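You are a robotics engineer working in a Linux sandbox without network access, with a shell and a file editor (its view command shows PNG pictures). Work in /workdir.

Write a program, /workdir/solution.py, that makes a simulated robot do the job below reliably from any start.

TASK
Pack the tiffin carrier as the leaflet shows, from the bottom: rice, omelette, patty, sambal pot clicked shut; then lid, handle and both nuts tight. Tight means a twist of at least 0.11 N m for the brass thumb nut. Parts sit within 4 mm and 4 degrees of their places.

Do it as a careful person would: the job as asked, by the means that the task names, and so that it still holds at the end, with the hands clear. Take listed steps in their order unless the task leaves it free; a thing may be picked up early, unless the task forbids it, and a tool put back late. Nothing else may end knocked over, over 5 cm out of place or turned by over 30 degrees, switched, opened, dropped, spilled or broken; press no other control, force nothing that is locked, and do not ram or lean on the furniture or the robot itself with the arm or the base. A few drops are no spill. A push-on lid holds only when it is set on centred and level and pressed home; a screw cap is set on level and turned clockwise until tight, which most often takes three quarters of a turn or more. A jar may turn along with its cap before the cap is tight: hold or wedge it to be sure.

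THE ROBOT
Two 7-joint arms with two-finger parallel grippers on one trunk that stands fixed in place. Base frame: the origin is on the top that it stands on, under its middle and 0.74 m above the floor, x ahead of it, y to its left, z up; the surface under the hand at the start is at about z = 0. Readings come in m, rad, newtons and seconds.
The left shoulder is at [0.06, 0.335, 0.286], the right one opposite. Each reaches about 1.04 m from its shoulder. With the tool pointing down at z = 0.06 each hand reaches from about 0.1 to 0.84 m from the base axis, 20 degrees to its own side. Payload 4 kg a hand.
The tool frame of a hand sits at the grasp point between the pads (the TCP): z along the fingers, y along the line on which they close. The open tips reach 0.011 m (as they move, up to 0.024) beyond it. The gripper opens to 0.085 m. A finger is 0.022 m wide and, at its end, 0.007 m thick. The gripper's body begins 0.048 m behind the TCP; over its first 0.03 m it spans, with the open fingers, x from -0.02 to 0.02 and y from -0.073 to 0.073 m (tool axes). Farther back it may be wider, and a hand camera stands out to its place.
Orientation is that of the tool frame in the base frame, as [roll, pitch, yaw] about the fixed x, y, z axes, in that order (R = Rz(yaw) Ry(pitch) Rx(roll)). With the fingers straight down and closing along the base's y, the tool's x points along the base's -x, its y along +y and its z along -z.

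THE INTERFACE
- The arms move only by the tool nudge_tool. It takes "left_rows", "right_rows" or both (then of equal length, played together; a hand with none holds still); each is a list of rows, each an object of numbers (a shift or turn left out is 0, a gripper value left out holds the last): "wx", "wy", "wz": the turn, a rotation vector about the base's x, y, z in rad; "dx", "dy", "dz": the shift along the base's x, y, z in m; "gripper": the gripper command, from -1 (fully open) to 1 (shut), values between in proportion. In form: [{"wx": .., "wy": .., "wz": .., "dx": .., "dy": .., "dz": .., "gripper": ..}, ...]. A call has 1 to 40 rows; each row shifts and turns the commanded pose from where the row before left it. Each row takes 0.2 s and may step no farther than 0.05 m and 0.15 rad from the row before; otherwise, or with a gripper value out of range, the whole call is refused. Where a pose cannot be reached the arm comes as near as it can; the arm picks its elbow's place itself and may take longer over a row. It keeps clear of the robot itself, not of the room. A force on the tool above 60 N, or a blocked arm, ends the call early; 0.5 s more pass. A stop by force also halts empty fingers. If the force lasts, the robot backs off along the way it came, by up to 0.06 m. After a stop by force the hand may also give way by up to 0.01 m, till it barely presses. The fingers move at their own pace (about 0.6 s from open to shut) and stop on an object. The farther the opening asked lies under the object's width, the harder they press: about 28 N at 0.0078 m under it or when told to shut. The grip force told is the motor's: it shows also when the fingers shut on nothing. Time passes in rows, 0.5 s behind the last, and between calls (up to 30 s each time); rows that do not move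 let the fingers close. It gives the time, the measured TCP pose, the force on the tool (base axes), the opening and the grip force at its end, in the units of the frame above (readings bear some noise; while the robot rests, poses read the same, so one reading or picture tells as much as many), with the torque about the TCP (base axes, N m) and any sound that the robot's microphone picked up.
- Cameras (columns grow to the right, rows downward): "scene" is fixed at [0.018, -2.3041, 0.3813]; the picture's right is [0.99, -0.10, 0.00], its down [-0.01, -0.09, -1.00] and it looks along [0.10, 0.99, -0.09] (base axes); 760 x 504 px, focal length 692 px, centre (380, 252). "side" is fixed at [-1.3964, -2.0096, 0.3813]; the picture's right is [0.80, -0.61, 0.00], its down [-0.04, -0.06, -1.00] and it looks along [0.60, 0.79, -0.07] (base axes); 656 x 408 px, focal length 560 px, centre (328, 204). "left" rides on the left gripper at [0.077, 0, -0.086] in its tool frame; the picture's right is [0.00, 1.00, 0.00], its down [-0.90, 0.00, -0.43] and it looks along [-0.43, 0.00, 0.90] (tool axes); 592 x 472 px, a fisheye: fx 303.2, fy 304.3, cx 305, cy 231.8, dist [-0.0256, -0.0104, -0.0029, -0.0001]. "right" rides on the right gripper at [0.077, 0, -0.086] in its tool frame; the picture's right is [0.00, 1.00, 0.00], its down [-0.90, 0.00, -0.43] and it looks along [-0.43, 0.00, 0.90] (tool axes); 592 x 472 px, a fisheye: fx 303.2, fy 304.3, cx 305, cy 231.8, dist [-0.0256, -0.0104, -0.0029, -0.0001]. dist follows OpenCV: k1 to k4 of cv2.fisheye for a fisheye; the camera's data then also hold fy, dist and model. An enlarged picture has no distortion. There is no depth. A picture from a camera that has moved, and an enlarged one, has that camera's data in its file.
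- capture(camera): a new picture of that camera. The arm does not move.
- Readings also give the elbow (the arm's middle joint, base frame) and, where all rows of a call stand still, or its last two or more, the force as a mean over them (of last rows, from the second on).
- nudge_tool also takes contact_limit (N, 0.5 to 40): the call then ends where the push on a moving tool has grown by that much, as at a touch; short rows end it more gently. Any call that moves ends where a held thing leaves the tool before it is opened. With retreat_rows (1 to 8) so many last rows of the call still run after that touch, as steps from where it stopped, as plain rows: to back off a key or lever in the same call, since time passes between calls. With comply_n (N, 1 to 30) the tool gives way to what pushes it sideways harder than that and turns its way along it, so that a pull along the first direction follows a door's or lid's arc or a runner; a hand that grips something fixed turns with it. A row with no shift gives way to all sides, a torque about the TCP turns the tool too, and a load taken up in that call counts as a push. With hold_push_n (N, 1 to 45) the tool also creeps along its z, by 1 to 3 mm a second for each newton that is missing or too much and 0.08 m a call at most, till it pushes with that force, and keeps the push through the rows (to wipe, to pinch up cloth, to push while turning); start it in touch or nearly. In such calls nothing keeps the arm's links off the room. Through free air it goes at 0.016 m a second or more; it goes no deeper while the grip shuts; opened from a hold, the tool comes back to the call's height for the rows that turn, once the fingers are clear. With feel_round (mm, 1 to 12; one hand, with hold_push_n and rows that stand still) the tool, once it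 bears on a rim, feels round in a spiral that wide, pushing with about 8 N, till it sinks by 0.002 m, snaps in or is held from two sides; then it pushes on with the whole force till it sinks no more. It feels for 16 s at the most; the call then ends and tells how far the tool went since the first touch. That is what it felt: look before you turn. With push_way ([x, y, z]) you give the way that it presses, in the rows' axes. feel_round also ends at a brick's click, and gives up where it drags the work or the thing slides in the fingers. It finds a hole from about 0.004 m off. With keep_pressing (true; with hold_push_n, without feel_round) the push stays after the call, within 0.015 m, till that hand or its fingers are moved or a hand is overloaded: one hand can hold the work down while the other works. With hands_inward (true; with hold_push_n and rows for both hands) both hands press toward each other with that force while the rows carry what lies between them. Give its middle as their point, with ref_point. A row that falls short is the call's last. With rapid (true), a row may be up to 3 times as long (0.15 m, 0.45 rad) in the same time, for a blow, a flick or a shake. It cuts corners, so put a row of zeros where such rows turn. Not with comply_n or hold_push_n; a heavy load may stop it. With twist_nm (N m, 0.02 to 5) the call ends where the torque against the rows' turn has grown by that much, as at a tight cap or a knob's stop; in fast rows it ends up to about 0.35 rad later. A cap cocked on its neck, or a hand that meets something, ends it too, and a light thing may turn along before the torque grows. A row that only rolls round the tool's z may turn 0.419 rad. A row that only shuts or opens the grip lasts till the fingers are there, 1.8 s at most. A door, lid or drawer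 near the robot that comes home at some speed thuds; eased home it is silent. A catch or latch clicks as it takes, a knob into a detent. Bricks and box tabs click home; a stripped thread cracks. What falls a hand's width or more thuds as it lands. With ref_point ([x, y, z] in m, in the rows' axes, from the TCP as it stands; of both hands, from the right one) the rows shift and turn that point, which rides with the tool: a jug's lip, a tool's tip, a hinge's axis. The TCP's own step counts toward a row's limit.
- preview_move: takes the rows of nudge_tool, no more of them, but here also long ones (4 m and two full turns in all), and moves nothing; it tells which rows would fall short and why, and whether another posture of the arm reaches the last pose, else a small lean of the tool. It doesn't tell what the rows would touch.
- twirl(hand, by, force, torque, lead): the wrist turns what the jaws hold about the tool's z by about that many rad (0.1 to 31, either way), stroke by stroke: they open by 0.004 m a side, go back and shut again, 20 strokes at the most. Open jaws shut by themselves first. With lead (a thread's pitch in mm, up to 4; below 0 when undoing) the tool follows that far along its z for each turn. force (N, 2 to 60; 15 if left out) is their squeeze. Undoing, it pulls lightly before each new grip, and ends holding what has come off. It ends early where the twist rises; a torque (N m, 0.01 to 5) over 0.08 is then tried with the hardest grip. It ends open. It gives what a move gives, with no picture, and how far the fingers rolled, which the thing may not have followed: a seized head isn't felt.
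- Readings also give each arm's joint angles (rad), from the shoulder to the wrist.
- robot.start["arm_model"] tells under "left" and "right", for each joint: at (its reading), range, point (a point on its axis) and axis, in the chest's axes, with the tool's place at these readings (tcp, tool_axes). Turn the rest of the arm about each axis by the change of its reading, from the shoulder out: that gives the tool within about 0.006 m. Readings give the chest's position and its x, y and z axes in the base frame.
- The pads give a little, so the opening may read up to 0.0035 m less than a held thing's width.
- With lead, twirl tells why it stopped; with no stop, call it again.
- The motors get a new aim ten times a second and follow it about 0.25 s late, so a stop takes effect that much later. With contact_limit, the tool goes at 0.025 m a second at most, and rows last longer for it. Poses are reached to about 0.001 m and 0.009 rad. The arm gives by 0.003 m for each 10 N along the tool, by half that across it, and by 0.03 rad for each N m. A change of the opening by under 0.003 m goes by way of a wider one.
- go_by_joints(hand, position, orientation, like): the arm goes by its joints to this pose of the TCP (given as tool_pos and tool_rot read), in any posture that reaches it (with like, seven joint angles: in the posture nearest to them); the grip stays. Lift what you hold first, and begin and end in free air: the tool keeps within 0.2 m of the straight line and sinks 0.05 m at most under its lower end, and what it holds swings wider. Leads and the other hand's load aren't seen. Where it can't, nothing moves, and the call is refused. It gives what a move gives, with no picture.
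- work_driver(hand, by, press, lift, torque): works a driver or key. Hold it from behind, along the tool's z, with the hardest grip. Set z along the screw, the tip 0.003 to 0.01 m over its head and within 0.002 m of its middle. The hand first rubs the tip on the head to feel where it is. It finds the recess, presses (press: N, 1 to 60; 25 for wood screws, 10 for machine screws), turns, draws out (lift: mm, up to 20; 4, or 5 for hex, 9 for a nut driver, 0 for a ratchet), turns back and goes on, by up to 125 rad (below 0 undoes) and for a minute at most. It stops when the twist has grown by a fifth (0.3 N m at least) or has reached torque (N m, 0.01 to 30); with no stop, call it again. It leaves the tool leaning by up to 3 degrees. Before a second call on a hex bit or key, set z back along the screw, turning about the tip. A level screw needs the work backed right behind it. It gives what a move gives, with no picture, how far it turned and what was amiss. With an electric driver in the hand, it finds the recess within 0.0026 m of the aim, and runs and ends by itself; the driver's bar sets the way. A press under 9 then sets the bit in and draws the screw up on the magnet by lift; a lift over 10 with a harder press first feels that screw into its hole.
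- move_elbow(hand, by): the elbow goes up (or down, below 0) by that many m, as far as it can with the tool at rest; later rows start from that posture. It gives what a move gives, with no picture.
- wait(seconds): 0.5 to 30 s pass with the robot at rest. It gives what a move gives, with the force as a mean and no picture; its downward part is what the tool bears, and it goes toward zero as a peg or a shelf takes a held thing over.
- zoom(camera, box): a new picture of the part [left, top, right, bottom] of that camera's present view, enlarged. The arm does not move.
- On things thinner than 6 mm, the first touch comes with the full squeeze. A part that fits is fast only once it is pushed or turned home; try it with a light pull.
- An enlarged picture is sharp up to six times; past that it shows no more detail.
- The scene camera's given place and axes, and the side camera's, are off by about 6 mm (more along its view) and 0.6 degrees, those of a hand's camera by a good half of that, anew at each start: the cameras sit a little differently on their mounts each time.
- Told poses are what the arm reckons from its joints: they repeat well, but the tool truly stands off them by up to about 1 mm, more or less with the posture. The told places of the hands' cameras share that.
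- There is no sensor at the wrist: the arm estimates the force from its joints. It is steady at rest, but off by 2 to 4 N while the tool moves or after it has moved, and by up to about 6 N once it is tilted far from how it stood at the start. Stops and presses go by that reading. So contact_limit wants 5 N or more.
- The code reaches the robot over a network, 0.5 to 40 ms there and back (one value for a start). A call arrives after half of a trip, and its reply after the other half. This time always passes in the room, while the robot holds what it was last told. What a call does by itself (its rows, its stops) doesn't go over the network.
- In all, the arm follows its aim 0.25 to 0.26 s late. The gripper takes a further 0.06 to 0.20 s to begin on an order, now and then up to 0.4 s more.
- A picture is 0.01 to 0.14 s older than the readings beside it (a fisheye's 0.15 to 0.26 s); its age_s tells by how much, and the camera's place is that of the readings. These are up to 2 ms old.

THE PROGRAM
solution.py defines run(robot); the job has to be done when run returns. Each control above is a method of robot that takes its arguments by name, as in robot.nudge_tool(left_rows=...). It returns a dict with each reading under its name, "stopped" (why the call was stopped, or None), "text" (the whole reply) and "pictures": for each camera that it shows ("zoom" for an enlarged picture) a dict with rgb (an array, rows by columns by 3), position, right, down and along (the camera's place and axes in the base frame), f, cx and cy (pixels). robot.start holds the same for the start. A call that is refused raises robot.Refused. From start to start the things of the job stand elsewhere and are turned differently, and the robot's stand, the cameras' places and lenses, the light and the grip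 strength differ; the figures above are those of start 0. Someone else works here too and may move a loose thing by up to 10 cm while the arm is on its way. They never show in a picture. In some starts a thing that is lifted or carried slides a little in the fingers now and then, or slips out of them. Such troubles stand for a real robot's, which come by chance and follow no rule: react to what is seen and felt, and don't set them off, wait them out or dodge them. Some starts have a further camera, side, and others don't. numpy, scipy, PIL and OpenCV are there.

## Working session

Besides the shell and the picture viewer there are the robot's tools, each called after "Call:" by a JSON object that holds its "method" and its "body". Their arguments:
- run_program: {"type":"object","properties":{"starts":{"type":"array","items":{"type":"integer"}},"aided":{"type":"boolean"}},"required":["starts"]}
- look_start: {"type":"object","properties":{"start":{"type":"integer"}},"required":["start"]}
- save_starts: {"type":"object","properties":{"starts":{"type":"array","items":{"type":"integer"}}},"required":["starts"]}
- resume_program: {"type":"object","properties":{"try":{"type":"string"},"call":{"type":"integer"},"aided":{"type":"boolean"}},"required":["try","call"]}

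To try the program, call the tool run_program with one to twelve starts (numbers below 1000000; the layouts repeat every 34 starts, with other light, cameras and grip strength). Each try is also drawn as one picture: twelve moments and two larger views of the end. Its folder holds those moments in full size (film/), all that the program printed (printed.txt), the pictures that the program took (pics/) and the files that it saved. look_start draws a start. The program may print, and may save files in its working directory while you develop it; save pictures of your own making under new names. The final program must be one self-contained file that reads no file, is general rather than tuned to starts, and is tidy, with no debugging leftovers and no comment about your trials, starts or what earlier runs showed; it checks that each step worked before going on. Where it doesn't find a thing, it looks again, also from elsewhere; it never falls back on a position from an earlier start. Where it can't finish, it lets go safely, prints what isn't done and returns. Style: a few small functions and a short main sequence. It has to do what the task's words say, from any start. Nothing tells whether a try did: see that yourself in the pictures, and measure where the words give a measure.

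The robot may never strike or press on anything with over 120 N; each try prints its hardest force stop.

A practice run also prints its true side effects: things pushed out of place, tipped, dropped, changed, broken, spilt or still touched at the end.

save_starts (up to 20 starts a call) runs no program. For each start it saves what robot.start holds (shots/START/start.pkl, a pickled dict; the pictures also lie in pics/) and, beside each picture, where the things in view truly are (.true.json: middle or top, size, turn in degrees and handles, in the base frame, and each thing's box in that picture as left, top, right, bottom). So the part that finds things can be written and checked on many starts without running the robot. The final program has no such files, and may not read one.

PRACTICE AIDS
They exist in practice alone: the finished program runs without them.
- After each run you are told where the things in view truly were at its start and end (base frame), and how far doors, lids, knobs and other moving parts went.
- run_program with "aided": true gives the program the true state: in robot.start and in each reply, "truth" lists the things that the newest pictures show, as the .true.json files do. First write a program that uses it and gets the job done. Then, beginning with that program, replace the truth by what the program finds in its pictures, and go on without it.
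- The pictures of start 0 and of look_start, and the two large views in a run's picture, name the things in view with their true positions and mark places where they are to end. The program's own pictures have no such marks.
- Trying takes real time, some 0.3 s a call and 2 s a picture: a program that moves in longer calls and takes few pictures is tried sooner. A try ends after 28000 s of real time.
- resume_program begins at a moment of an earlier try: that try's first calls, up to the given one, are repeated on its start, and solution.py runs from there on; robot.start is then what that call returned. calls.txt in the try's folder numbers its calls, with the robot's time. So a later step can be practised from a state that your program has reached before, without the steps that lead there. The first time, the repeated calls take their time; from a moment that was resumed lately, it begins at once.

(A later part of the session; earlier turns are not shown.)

View /workdir/dev/a.png

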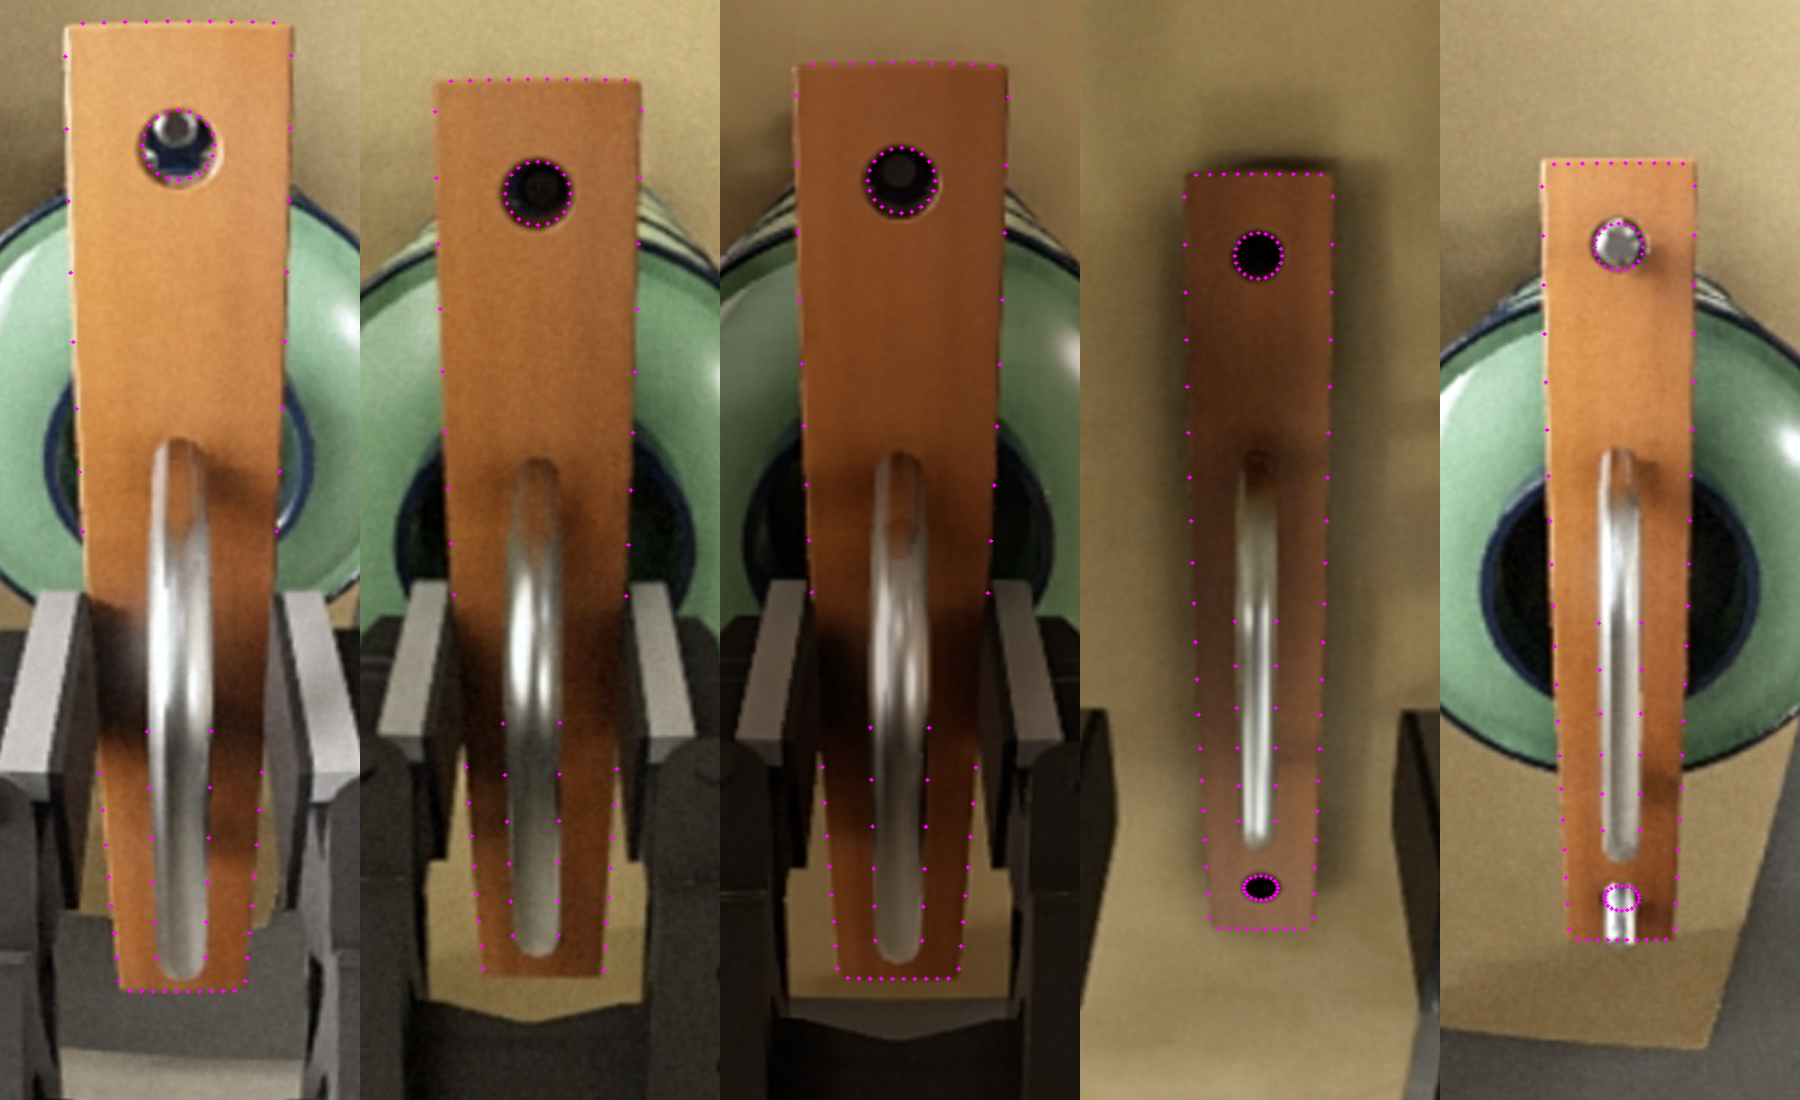

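```bash
cd /workdir; wc -l src/*.py; cat src/10_geom.py src/20_hand.py src/30_view.py
```

```text
   91 src/10_geom.py
   31 src/20_hand.py
  221 src/30_view.py
  156 src/40_arm.py
  150 src/50_parts.py
  230 src/60_scene.py
  198 src/70_plan.py
  127 src/75_handle.py
  288 src/80_job.py
 1492 total
from dataclasses import dataclass, replace
from functools import cached_property
from typing import Callable

import cv2
import numpy as np
from scipy.ndimage import gaussian_filter1d
from scipy.optimize import linear_sum_assignment
from scipy.spatial import KDTree
from scipy.spatial.distance import cdist
from scipy.spatial.transform import Rotation

MM = 0.001
UP = np.array([0.0, 0.0, 1.0])
HANDS = ("left", "right")


class Trouble(Exception):
    """A step did not work out."""


class Missing(Trouble):
    """A close look or a grip did not find what was expected."""


class Refusal(Trouble):
    """The robot turned a call down and did not move."""


# ---------------------------------------------------------------- poses (4 x 4)

def unit(v):
    return v / (np.linalg.norm(v, axis=-1, keepdims=True) + 1e-12)


def pose(position=(0, 0, 0), rotation=None):
    out = np.eye(4)
    out[:3, 3] = position
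    if rotation is not None:
        out[:3, :3] = rotation
    return out


def shift(x=0.0, y=0.0, z=0.0):
    return pose((x, y, z))


def turn(x=0.0, y=0.0, z=0.0):
    return pose(rotation=Rotation.from_rotvec((x, y, z)).as_matrix())


def inverse(frame):
    return pose(-frame[:3, 3] @ frame[:3, :3], frame[:3, :3].T)


def apply(frame, points):
    return np.asarray(points) @ frame[:3, :3].T + frame[:3, 3]


def heading(frame):
    return np.arctan2(frame[1, 0], frame[0, 0])


def lean(frame):
    return np.arccos(min(1.0, abs(frame[2, 2])))


def upright(frame):
    return pose(frame[:3, 3]) @ turn(z=heading(frame))


def gap(a, b):
    """Level distance between two poses."""
    return np.linalg.norm(a[:2, 3] - b[:2, 3])


def difference(goal, start):
    """Shift and rotation vector from one pose to another, in base axes."""
    spin = Rotation.from_matrix(goal[:3, :3] @ start[:3, :3].T).as_rotvec()
    return np.r_[goal[:3, 3] - start[:3, 3], spin]


def at_height(frame, height):
    return shift(z=height - frame[2, 3]) @ frame


FINGERS_DOWN = turn(y=np.pi)


def plumb(tool):
    return upright(tool @ FINGERS_DOWN) @ FINGERS_DOWN


# ---------------------------------------------------------------- the hand's shape

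OPEN = 0.0852


def tip_reach(width):
    """How far the fingertips stand beyond the TCP at this opening."""
    return np.sqrt(0.0575 ** 2 - (width / 2 - 0.0057) ** 2) - 0.0329


def hand_boxes(width):
    """Fingers, links, body, camera and wrist as boxes (low, high corner) in the tool frame."""
    half, tip = width / 2 / MM, tip_reach(width) / MM
    span = max(half + 32, 64)
    finger = [(11, half + 7, tip), (8, half + 12.5, tip - 9), (14, half + 20, tip - 39), (20, span, tip - 44)]
    boxes = [[(-x, half, tip - 75), (x, y, z)] for x, y, z in finger]
    boxes += [[(-x, -y, tip - 75), (x, -half, z)] for x, y, z in finger]
    boxes += [[(-20, -span, -100), (20, span, -53)],
              [(-36, -36, -310), (36, 36, -72)],
              [(30, -13, -135), (98, 13, -86)],
              [(30, -46, -175), (78, 46, -136)]]
    return np.array(boxes) * MM


def clearance(tool, boxes, points):
    """The least distance from boxes that ride with the tool to these points."""
    points = apply(inverse(tool), points)
    points = points[np.all(np.abs(points[:, :2]) < 0.2, axis=1)][:, None]
    return np.linalg.norm(np.maximum(np.maximum(boxes[:, 0] - points, points - boxes[:, 1]), 0), axis=2).min(initial=1)


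# ---------------------------------------------------------------- pictures and edge fitting

def to_pixels(lens, camera, points):
    """Pixel coordinates of base-frame points, for a fisheye or an enlarged picture."""
    x, y, z = np.moveaxis(apply(inverse(camera), points), -1, 0)
    if "dist" in lens:
        radius = np.hypot(x, y) + 1e-9
        angle = np.arctan2(radius, z)
        scale = angle * np.polyval([*lens["dist"][::-1], 1], angle ** 2) / radius
    else:
        scale = 1 / np.maximum(z, 1e-3)
    return np.stack([lens["cx"] + lens["f"] * x * scale,
                     lens["cy"] + lens.get("fy", lens["f"]) * y * scale], -1)


@dataclass
class View:
    """A picture of a hand's camera, with the boxes (tool frame) that block its sight."""
    picture: dict
    camera: np.ndarray
    tool: np.ndarray
    screens: np.ndarray

    @property
    def eye(self):
        return self.camera[:3, 3]

    @cached_property
    def tones(self):
        return np.log(self.picture["rgb"].astype(np.float32) + 12)

    def colours(self, points):
        """Logarithms of the colours at these points."""
        pixels = (to_pixels(self.picture, self.camera, points) - 0.5).astype(np.float32)
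        found = cv2.remap(self.tones, pixels.reshape(len(points), -1, 2), None, cv2.INTER_LINEAR,
                          borderMode=cv2.BORDER_REPLICATE)
        return found.reshape(*pixels.shape[:-1], 3)

    def shows(self, points):
        """Which points are inside the picture and not hidden by the hand."""
        pixels = to_pixels(self.picture, self.camera, points)
        size = np.array(self.picture["rgb"].shape[1::-1])
        seen = np.all((pixels > 3) & (pixels < size - 3), axis=-1)
        if "dist" in self.picture:
            seen &= unit(points - self.eye) @ self.camera[:3, 2] > 0.56
        eye = apply(inverse(self.tool), self.eye)
        ray = apply(inverse(self.tool), points[seen]) - eye + 1e-9
        clear = np.ones(len(ray), bool)
        for low, high in self.screens:
            near, far = (low - 0.7 * MM - eye) / ray, (high + 0.7 * MM - eye) / ray
            enter, leave = np.minimum(near, far).max(-1), np.maximum(near, far).min(-1)
            clear &= (enter > leave) | (enter > 1) | (leave < 0)
        seen[seen] = clear
        return seen

    def smoothed(self, point, size):
        """The view without the detail under this size at a point."""
        pixels = int(size * self.picture["f"] / np.linalg.norm(point - self.eye)) | 1
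        return replace(self, picture=dict(self.picture, rgb=cv2.medianBlur(self.picture["rgb"], pixels)))


# An outline is a function of the eye's place that returns rows of visible edge points:
# x, y, z, the edge's direction, and how far the surface bulges out to its right. All in mm.

def line(start, end, count, bulge=0.0):
    points = np.linspace(start, end, count)
    return np.c_[points, np.tile(unit(points[-1] - points[0]), (count, 1)), np.full(count, bulge)]


def circle(radius, z, count, x=0.0, bulge=0.0):
    angle = np.arange(count) * 2 * np.pi / count
    cos, sin, zero = np.cos(angle), np.sin(angle), np.zeros(count)
    return np.c_[x + radius * cos, radius * sin, z + zero, -sin, cos, zero, bulge + zero]


def tube(edges):
    """Both sides of a wire that runs along these edge points."""
    return np.vstack([edges, edges * (1, 1, 1, -1, -1, -1, 1)])


def facing(eye, edges, slope):
    """Whether a face at a circle, its normal this many degrees above level, is turned to the eye."""
    outward = np.cross(edges[:, 3:6], UP)
    normal = outward * np.cos(np.radians(slope)) + UP * np.sin(np.radians(slope))
    return np.sum(normal * (eye - edges[:, :3]), axis=1) > 0


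def corner(eye, edges, low, high):
    """The part of a circle that shows as an edge, between faces of these two slopes."""
    below, above = facing(eye, edges, low), facing(eye, edges, high)
    edges[below & ~above, 3:6] *= -1
    return edges[(below ^ above) | (below & above & (edges[:, 6] == 0))]


def flanks(eye, radius, bottom, top, count, x=0.0):
    """The two outline lines of an upright cylinder."""
    distance = np.hypot(eye[0] - x, eye[1])
    if distance < 1.2 * radius:
        return np.zeros((0, 7))
    toward, half = np.arctan2(eye[1], eye[0] - x), np.arccos(radius / distance)
    rows = []
    for angle, ends in ((toward + half, (bottom, top)), (toward - half, (top, bottom))):
        foot = (x + radius * np.cos(angle), radius * np.sin(angle))
        rows.append(line((*foot, ends[0]), (*foot, ends[1]), count))
    return np.vstack(rows)


def drum(eye, radius, bottom, top, rounding=0.0):
    """The edges of a short cylinder."""
    upper = circle(radius - rounding, top - rounding, 48, bulge=rounding)
    lower = circle(radius - rounding, bottom + rounding, 48, bulge=rounding)
    return np.vstack([corner(eye, upper, 0, 90), corner(eye, lower, -90, 0),
                      flanks(eye, radius, bottom + rounding + 1, top - rounding - 1, 3)])


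def not_behind(eye, edges, radius, bottom, top):
    """Drops edge points that an upright cylinder round the origin hides."""
    along = edges[:, None, :3] + np.linspace(0.005, 0.7, 60)[:, None] * (eye - edges[:, None, :3])
    inside = (np.hypot(along[..., 0], along[..., 1]) < radius) & (along[..., 2] > bottom) & (along[..., 2] < top)
    return edges[~inside.any(axis=1)]


def edge_points(view, outline, place):
    """The visible points of an outline in the base frame, with their directions and normals."""
    edges = outline(apply(inverse(place), view.eye) / MM)
    points, along = apply(place, edges[:, :3] * MM), edges[:, 3:6] @ place[:3, :3].T
    normal = unit(np.cross(points - view.eye, along))
    points = points + edges[:, 6:] * MM * normal
    seen = view.shows(points)
    return points[seen], along[seen], normal[seen]


def edge_offsets(view, outline, place, reach):
    """Outline points, their normals, and the offset and strength of the nearest edge in the picture."""
    points, along, normal = edge_points(view, outline, place)
    if not len(points):
        return np.zeros((0, 8))
    pixel = np.linalg.norm(points - view.eye, axis=1).mean() / view.picture["f"]
    step = max(reach / 12, pixel / 2)
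    offsets = np.arange(-28, 29) * step
    grid = (points[:, None, None] + offsets[:, None, None] * normal[:, None, None]
            + np.array([-3, 0, 3])[:, None] * step * along[:, None, None])
    profile = view.colours(grid).mean(axis=2)
    slope = np.linalg.norm(gaussian_filter1d(profile, 1.6, axis=1, order=1, mode="nearest"), axis=2) * 4
    left, mid, right = slope[:, :-2], slope[:, 1:-1], slope[:, 2:]
    merit = np.sqrt(mid) * np.exp(-0.5 * (offsets[1:-1] / reach) ** 2) * ((mid >= left) & (mid > right))
    best = np.arange(len(points)), merit.argmax(axis=1)
    vertex = 0.5 * (left - right)[best] / np.minimum((left - 2 * mid + right)[best], -1e-9)
    offset = offsets[1:-1][best[1]] + step * np.clip(vertex, -1, 1)
    return np.c_[points, normal, offset, mid[best] ** 2 / (mid[best] ** 2 + 0.07 ** 2)]


def fit(views, outline, guess, slack, reaches):
    """Moves an outline onto the edges in the views; returns its pose and the share of it that is borne out.

    slack is how far the guess may be off (mm and degrees, own axes); reaches are the search widths in mm.
    """
    place, slack = guess, np.array(slack) * np.repeat([MM, np.pi / 180], 3) + 1e-7
    for reach in np.array(reaches) * MM:
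        found = np.vstack([edge_offsets(view, outline, place, reach) for view in views])
        if len(found) < 8:
            return guess, 0.0
        points, normal = apply(inverse(place), found[:, :3]), found[:, 3:6] @ place[:3, :3]
        offset, strength = found[:, 6], found[:, 7]
        jacobian, step = np.c_[normal, np.cross(points, normal)], np.zeros(6)
        prior = difference(inverse(place) @ guess, np.eye(4))
        for spread in np.array([1.0, 0.7, 0.5, 0.35, 0.25]) * reach:
            weight = strength / (1 + ((offset - jacobian @ step) / spread) ** 2) ** 2 / reach ** 2
            step = np.linalg.solve(jacobian.T * weight @ jacobian + np.diag(slack ** -2.0),
                                   jacobian.T * weight @ offset + prior / slack ** 2)
        place = place @ shift(*step[:3]) @ turn(*step[3:])
    return place, np.mean(strength * np.exp(-((offset - jacobian @ step) / (0.6 * reach)) ** 2))


def lattice(spans, step):
    """Shifts (m) that fill a box of these half sizes (mm)."""
    axes = [np.arange(-(span // size), span // size + 1) * size for span, size in zip(spans, np.broadcast_to(step, 3))]
    return np.stack(np.meshgrid(*axes), axis=-1).reshape(-1, 3) * MM


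def slide(views, outline, guess, shifts, blur):
    """For each shift of a guess, how well the outline then runs along edges rather than over texture."""
    match = [np.zeros((len(shifts), 1))]
    for view in views:
        points, along, normal = edge_points(view, outline, guess)
        if len(points):
            moved = points + shifts[:, None]
            across, lengthwise = (np.sum((view.colours(moved + step) - view.colours(moved - step)) ** 2, axis=2)
                                  for step in (blur * normal, blur * along))
            match.append(across / (across + 3 * lengthwise + 0.12 ** 2))
    return np.hstack(match).mean(axis=1)


def best(results):
    return max(results, key=lambda result: result[1])


def search(views, outline, guesses, shifts, slack, reaches, tries=8):
    """Slides each guess about, then fits the most promising distinct places."""
    reach = reaches[0] * MM
    match = np.array([slide(views, outline, guess, shifts, 0.6 * reach) for guess in guesses])
    results = []
    for _ in range(tries):
        which, where = np.unravel_index(match.argmax(), match.shape)
        results.append(fit(views, outline, pose(shifts[where]) @ guesses[which], slack, reaches))
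        match[which, np.linalg.norm(shifts - shifts[where], axis=1) < 3 * reach] = 0
    return best(results)


def pad_outline(eye):
    """The edges of both open finger pads in the tool frame."""
    rows = []
    for side in (1, -1):
        face, back, outer = side * 42.45, side * 44.03, side * 49.07
        rows += [line((10.9, back, -24), (10.9, back, 4), 10), line((10.9, outer, -24), (10.9, outer, -4), 10),
                 line((-10.9, face, -24), (-10.9, face, 4), 10), line((-7, face, 11.3), (7, face, 11.3), 6),
                 line((-9, face, -25.92), (9, face, -25.92), 6)]
        rows += [line((10.9, back + side, z), (10.9, outer - side, z), 6) for z in (-25.92, 8.04)]
    return np.vstack(rows)
```

```bash
cd /workdir; cat src/40_arm.py src/50_parts.py
```

```text
# ---------------------------------------------------------------- one arm

UPPER_ARM, FOREARM, WRIST, LONGEST = 0.4208, 0.3143, 0.31, 0.71
GRAIN = np.repeat([MM, np.radians(0.5)], 3)


def camera_pose(picture):
    axes = np.stack([picture["right"], picture["down"], picture["along"]], axis=1)
    return pose(picture["position"], Rotation.from_matrix(axes).as_matrix())


def skeleton(shoulder, tool):
    """Points along the post, upper arm, forearm and wrist of an arm with its elbow up."""
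    wrist = apply(tool, (0, 0, -WRIST))
    span, ahead = np.linalg.norm(wrist - shoulder), unit(wrist - shoulder)
    along = (span ** 2 + UPPER_ARM ** 2 - FOREARM ** 2) / (2 * span)
    elbow = shoulder + along * ahead + np.sqrt(max(UPPER_ARM ** 2 - along ** 2, 0)) * unit(UP - ahead[2] * ahead)
    joints = np.array([shoulder * (1, 1, 0), shoulder, elbow, wrist, apply(tool, (0, 0, -0.08))])
    return np.linspace(joints[:-1], joints[1:], 16, axis=1)


class Arm:
    def __init__(self, robot, hand):
        self.robot, self.hand, self.readings, self.sounds = robot, hand, robot.start, ""
        self.side = 1 if hand == "left" else -1
        model = robot.start["arm_model"][hand]
        self.shoulder = np.add(robot.start["chest position"], model["point"][1])
        self.limits = np.array(model["range"]) + (0.08, -0.08)
        self.lens = robot.start["pictures"][hand]
        self.mount = inverse(self.tool) @ camera_pose(self.lens)

    def reading(self, name):
        return self.readings[f"{self.hand}_{name}"]

    @property
    def tool(self):
        return pose(self.reading("tool_pos"), Rotation.from_euler("xyz", self.reading("tool_rot")).as_matrix())

    @property
    def width(self):
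        return self.reading("width")

    @property
    def is_holding(self):
        return self.reading("grip_force") > 0.8 and self.width > 0.0015

    def act(self, control, may_stop=False, **arguments):
        """Runs a control that gives readings; returns why it was stopped, where that may happen."""
        try:
            self.readings = getattr(self.robot, control)(**arguments)
        except self.robot.Refused as refusal:
            raise Refusal(f"{control} was refused: {refusal}") from refusal
        self.sounds += str(self.readings.get("heard", ""))
        if self.readings["stopped"] and not may_stop:
            raise Trouble(self.readings["stopped"])
        return self.readings["stopped"]

    def wrist(self, tool):
        """The way from the shoulder to the wrist."""
        return apply(tool, (0, 0, -WRIST)) - self.shoulder

    def posture(self, goal):
        """Joint angles for a tool pose with the elbow straight up, or None if there are none."""
        wrist = self.wrist(goal)
        span, bearing = np.linalg.norm(wrist), self.bearing(goal)
        if not 0.26 < span < LONGEST:
            return None
        bend = np.arccos((span ** 2 - UPPER_ARM ** 2 - FOREARM ** 2) / (2 * UPPER_ARM * FOREARM))
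        lift = np.arccos(wrist[2] / span) - np.arcsin(FOREARM * np.sin(bend) / span)
        rest = (inverse(turn(z=bearing) @ turn(y=lift + bend)) @ goal @ turn(z=np.pi))[:3, :3]
        swivel, pitch, roll = Rotation.from_matrix(rest).as_euler("ZYZ")
        joints = np.array([-self.side * bearing, lift, 0, bend, self.side * swivel, pitch, self.side * roll])
        return joints if np.all((joints > self.limits[:, 0]) & (joints < self.limits[:, 1])) else None

    def bearing(self, tool):
        return np.arctan2(*self.wrist(tool)[1::-1])

    def swing(self, goal):
        """Goes by the joints, or else in a straight line; for free air only."""
        joints = self.posture(goal)
        if joints is None:
            raise Trouble(f"the {self.hand} arm does not reach there")
        try:
            self.act("go_by_joints", hand=self.hand, position=goal[:3, 3].tolist(), like=joints.tolist(),
                     orientation=Rotation.from_matrix(goal[:3, :3]).as_euler("xyz").tolist())
        except Refusal:
            self.move(goal)

    def nudge(self, step, count=1, width=None, rest=0, **options):
        row = dict(zip(("dx", "dy", "dz", "wx", "wy", "wz"), (np.asarray(step) / count).tolist()))
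        if width is not None:
            row["gripper"] = float(np.clip(1 - 2 * width / OPEN, -1, 1))
        return self.act("nudge_tool", **{f"{self.hand}_rows": [row] * count + [{"dx": 0.0}] * rest}, **options)

    def move(self, goal, pace=0.03, **options):
        """Goes in a straight line, by pace metres a row; returns why it was stopped, where that may happen."""
        for _ in range(2):
            step = difference(goal, self.tool)
            if np.all(abs(step) < GRAIN):
                return None
            rows = max(np.linalg.norm(step[:3]) / pace, np.linalg.norm(step[3:]) / 0.1)
            stop = self.nudge(step, int(min(np.ceil(rows), 38)), **options)
            if stop or np.all(abs(difference(goal, self.tool)) < 6 * GRAIN):
                return stop
        raise Trouble(f"the {self.hand} arm fell short")

    def feel(self, goal, pace=0.005):
        """Goes slowly toward a pose until something is in the way."""
        return self.move(goal, pace, contact_limit=9, may_stop=True)

    def settle(self, goal):
        """Takes out what is left of the distance to a pose, in the arm's smallest steps."""
        for _ in range(3):
            left = difference(goal, self.tool) / GRAIN
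            steps = np.fix(left + 0.4 * np.sign(left))
            if not steps.any():
                return
            self.nudge(steps * GRAIN, 1 + int(np.abs(steps).max() // 10), rest=1)

    def roll_to(self, angle):
        """Turns the hand about its own axis, to this angle of the last joint."""
        by = angle - self.side * self.reading("joint angles")[6]
        self.nudge(np.r_[0, 0, 0, by * self.tool[:3, 2]], 1 + int(abs(by) / 0.14))

    def set_grip(self, width):
        self.nudge(np.zeros(6), width=width, rest=2, may_stop=True)
        for _ in range(2):
            if abs(self.width - width) > 0.0015 and self.reading("grip_force") < 1:
                self.nudge(np.zeros(6), width=width, rest=2, may_stop=True)

    def view(self, picture):
        return View(picture, self.tool @ self.mount, self.tool, hand_boxes(self.width)[:10])

    def look(self, point=None, radius=None):
        """A view of the hand's camera: all of it, or enlarged round a ball of this radius."""
        self.act("wait", seconds=0.5)
        camera = self.tool @ self.mount
        half = np.inf if point is None else self.lens["f"] * radius / np.linalg.norm(point - camera[:3, 3])
        if half > 150:
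            return self.view(self.robot.capture(camera=self.hand)["pictures"][self.hand])
        half, size = max(half, 30), np.array(self.lens["rgb"].shape[1::-1])
        middle = np.clip(to_pixels(self.lens, camera, point), half + 1, size - half - 1)
        box = np.r_[middle - half, middle + half].astype(int).tolist()
        return self.view(self.robot.zoom(camera=self.hand, box=box)["pictures"]["zoom"])

    def calibrate(self):
        """Finds the camera's true place on the hand from the open finger pads."""
        views = [replace(self.look(apply(self.tool, (0, side * 0.046, -0.006)), 0.03), screens=()) for side in (1, -1)]
        shifts = lattice((11, 11, 16), (1, 1, 2)) @ views[0].camera[:3, :3].T
        place, score = search(views, pad_outline, [self.tool], shifts, (6, 6, 6, 1.5, 1.5, 1.5),
                              (1.2, 1, 0.8, 0.6, 0.5, 0.4, 0.3, 0.3))
        if score < 0.5:
            raise Trouble(f"the {self.hand} camera does not show its fingers")
        self.mount = inverse(place) @ self.tool @ self.mount


# ---------------------------------------------------------------- the parts (mm; origin: middle of the foot)

ROD_X, ROD_TOP, TIN_INSIDE = 66.0, 222.0, 49.5


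def tin_outline(eye):
    rows = [tube(circle(53.6, 44.9, 60, bulge=1.22)), corner(eye, circle(51.3, 5.4, 72, bulge=2.8), -90, 0)]
    for x in (ROD_X, -ROD_X):
        top, foot = circle(8.9, 37.7, 32, x), circle(8.9, 32.9, 32, x)
        hole_top, hole_foot = circle(4.5, 37.7, 32, x), circle(4.5, 34.1, 32, x)
        ring = np.vstack([top[~facing(eye, top, -10)], foot[facing(eye, foot, -10)]])
        ear = [ring[abs(ring[:, 0]) > 61], hole_top[facing(eye, hole_top, -20)], hole_foot[~facing(eye, hole_foot, 20)]]
        rows.append(not_behind(eye, np.vstack(ear), 55, 0, 46))
    return np.vstack(rows)


def lid_outline(eye):
    outer, inner, foot = circle(26.9, 23, 36), circle(24.2, 23, 36), circle(26.9, 11.7, 36)
    return np.vstack([not_behind(eye, tube(circle(54.5, 6.1, 60, bulge=1.1)), 27, 10, 23),
                      outer[~facing(eye, outer, 0)], inner[facing(eye, inner, 0)], foot[facing(eye, foot, 0)]])


def rice_outline(eye):
    profile = np.array([(27, 0.5), (28.7, 3), (28.6, 11), (27, 20), (25.1, 25), (21.5, 28), (8, 30.5)])
    slopes = np.r_[-90, np.degrees(np.arctan2(-np.diff(profile[:, 0]), np.diff(profile[:, 1]))), 90]
    return np.vstack([corner(eye, circle(radius, z, 60, bulge=0.01), below, above)
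                      for (radius, z), below, above in zip(profile, slopes, slopes[1:])])


def pot_outline(eye):
    return np.vstack([not_behind(eye, drum(eye, 24, 1.5, 16.4), 20.3, 17.5, 23), circle(20.5, 22.7, 36),
                      circle(17.4, 23.2, 36)])


def nut_outline(eye):
    rows = [drum(eye, 12.7, 4.5, 16), not_behind(eye, drum(eye, 7.5, 0, 4.5), 12.7, 4.5, 16)]
    return np.vstack(rows + [circle(3.7, 16, 16)] * int(eye[2] > 40))


def handle_outline(eye):
    rows = [tube(line((-18, 0, 46.3), (18, 0, 46.3), 6, bulge=2.9))]
    for side in (1, -1):
        rows += [line((-76, side * 11.9, 11.3), (76, side * 11.9, 11.3), 20),
                 line((side * 79.6, -10, 11.3), (side * 79.6, 10, 11.3), 10)]
        if eye[2] > 0.9 * abs(eye[0] - side * ROD_X):
            rows.append(circle(3.8, 11.6, 20, side * ROD_X))
    return np.vstack(rows)


def tip_outline(eye):
    """The threaded end of a rod, with the origin at its very top."""
    return np.vstack([circle(2, 0, 24), corner(eye, circle(2.95, -1.5, 24, bulge=0.01), 0, 45), flanks(eye, 3, -12, -2, 8)])


def frame_outline(eye):
    rods = [flanks(eye, 2.7, 30, ROD_TOP, 16, x) for x in (ROD_X, -ROD_X)]
    lugs = [line((side * 60, y, 6), (side * 75, y, 6), 5) for side in (1, -1) for y in (10.5, -10.5)]
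    return np.vstack([circle(56, 9, 48), *rods, *lugs])


def hue(centre, width, strength):
    """A test of how much colours (lightness, red over green, green over blue) are of a hue."""
    def likeness(colours):
        angle = np.degrees(np.arctan2(colours[..., 2], colours[..., 1]))
        vivid = np.clip(2 * np.hypot(colours[..., 1], colours[..., 2]) / strength - 1, 0, 1)
        return vivid * np.exp(-0.5 * ((angle - centre) / width) ** 2)
    return likeness


def white(colours):
    return 0.7 * colours[..., 0] - 0.42 * np.hypot(colours[..., 1], colours[..., 2])


def grey(colours):
    return np.clip(1.2 - 1.5 * np.hypot(colours[..., 1], colours[..., 2]), 0, 1)


def rings(*sizes, x=0.0):
    """Surface points on circles of (radius, height)."""
    return np.vstack([circle(radius, z, int(radius / 1.5) + 4, x)[:, :3] for radius, z in sizes]) * MM


def at_rods(*sizes):
    return np.vstack([rings(*sizes, x=x) for x in (ROD_X, -ROD_X)])


@dataclass(frozen=True, eq=False)
class Kind:
    name: str
    radius: float
    height: float
    outline: Callable
    likeness: Callable
    cloud: np.ndarray
    span: float = 0.0       # width between the pads
    tips: float = 0.0       # height of the fingertips over the foot
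    length: float = 0.0     # half the straight stretch of a long part
    holes: float = None     # height at which the rods enter it
    proof: float = 0.4      # share of its outline that a close look has to bear out
    is_round: bool = True
    is_soft: bool = False


def food(name, radius, height, likeness, span):
    return Kind(name, radius, height, lambda eye: drum(eye, radius, 0, height, 3), likeness,
                rings((radius, 0), (radius, height)), span, 6, is_soft=True)


GREEN, YELLOW = hue(147, 35, 0.8), hue(82, 12, 1.9)
FRAME = Kind("frame", 56, ROD_TOP, frame_outline, grey,
             np.vstack([rings((56, 0), (56, 9)), at_rods(*[(3, z) for z in range(2, 223, 20)])]), is_round=False)
TIN = Kind("tin", 55, 46, tin_outline, GREEN,
           np.vstack([rings((50, 0), (55, 23), (55, 46), (51.5, 46)), at_rods((9, 38))]), 3.6, 20,
           holes=34, is_round=False)
LID = Kind("lid", 55.5, 23, lid_outline, GREEN, rings((54, 0), (55.5, 7), (27, 23)), 53.8, 14, proof=0.55)
HANDLE = Kind("handle", 12, 49, handle_outline, hue(38, 12, 1.2),
              np.vstack([lattice((80, 12, 0), 4) + UP * z for z in (0, 0.012)] + [lattice((30, 0, 0), 5) + UP * 0.049]),
              24, 3, length=68, holes=0, proof=0.32, is_round=False)
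RICE = replace(food("rice", 28.2, 31, white, 56.5), outline=rice_outline)
OMELETTE = food("omelette", 27.9, 16.7, YELLOW, 55.7)
PATTY = food("patty", 25.85, 20.7, hue(54, 10, 1.6), 51.7)
POT = Kind("sambal pot", 24, 24, pot_outline, hue(18, 14, 1.7), rings((24, 0), (24, 17), (20.5, 24)), 48, 6)
POT_LID = Kind("pot lid", 24, 11, lambda eye: drum(eye, 24, 0, 11, 0.8), white, rings((24, 0), (24, 11)),
               48, 2.5, proof=0.68)
NUT = Kind("nut", 12.7, 16, nut_outline, YELLOW, rings((7.5, 0), (12.7, 4.5), (12.7, 16)), 25.3, 4, holes=0)
FILLINGS = (RICE, OMELETTE, PATTY, POT, POT_LID)

# The parts from the bottom up, each with its seat: along the line of the rods, and over the frame's foot.
ORDER = [(TIN, 0, 4.5), (RICE, 0, 9), (TIN, 0, 46.5), (OMELETTE, 0, 51), (TIN, 0, 88.5), (PATTY, 0, 93), (TIN, 0, 130.5),
         (POT, 0, 135), (POT_LID, 0, 152), (LID, 0, 173), (HANDLE, 0, 196), (NUT, ROD_X, 215), (NUT, -ROD_X, 215)]


@dataclass(eq=False)
class Part:
    kind: Kind
    place: np.ndarray

    @property
    def middle(self):
        return apply(self.place, UP * self.kind.height * MM / 2)

    @property
    def cloud(self):
        return apply(self.place, self.kind.cloud)

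    @property
    def size(self):
        return np.linalg.norm(self.cloud - self.middle, axis=1).max()
```

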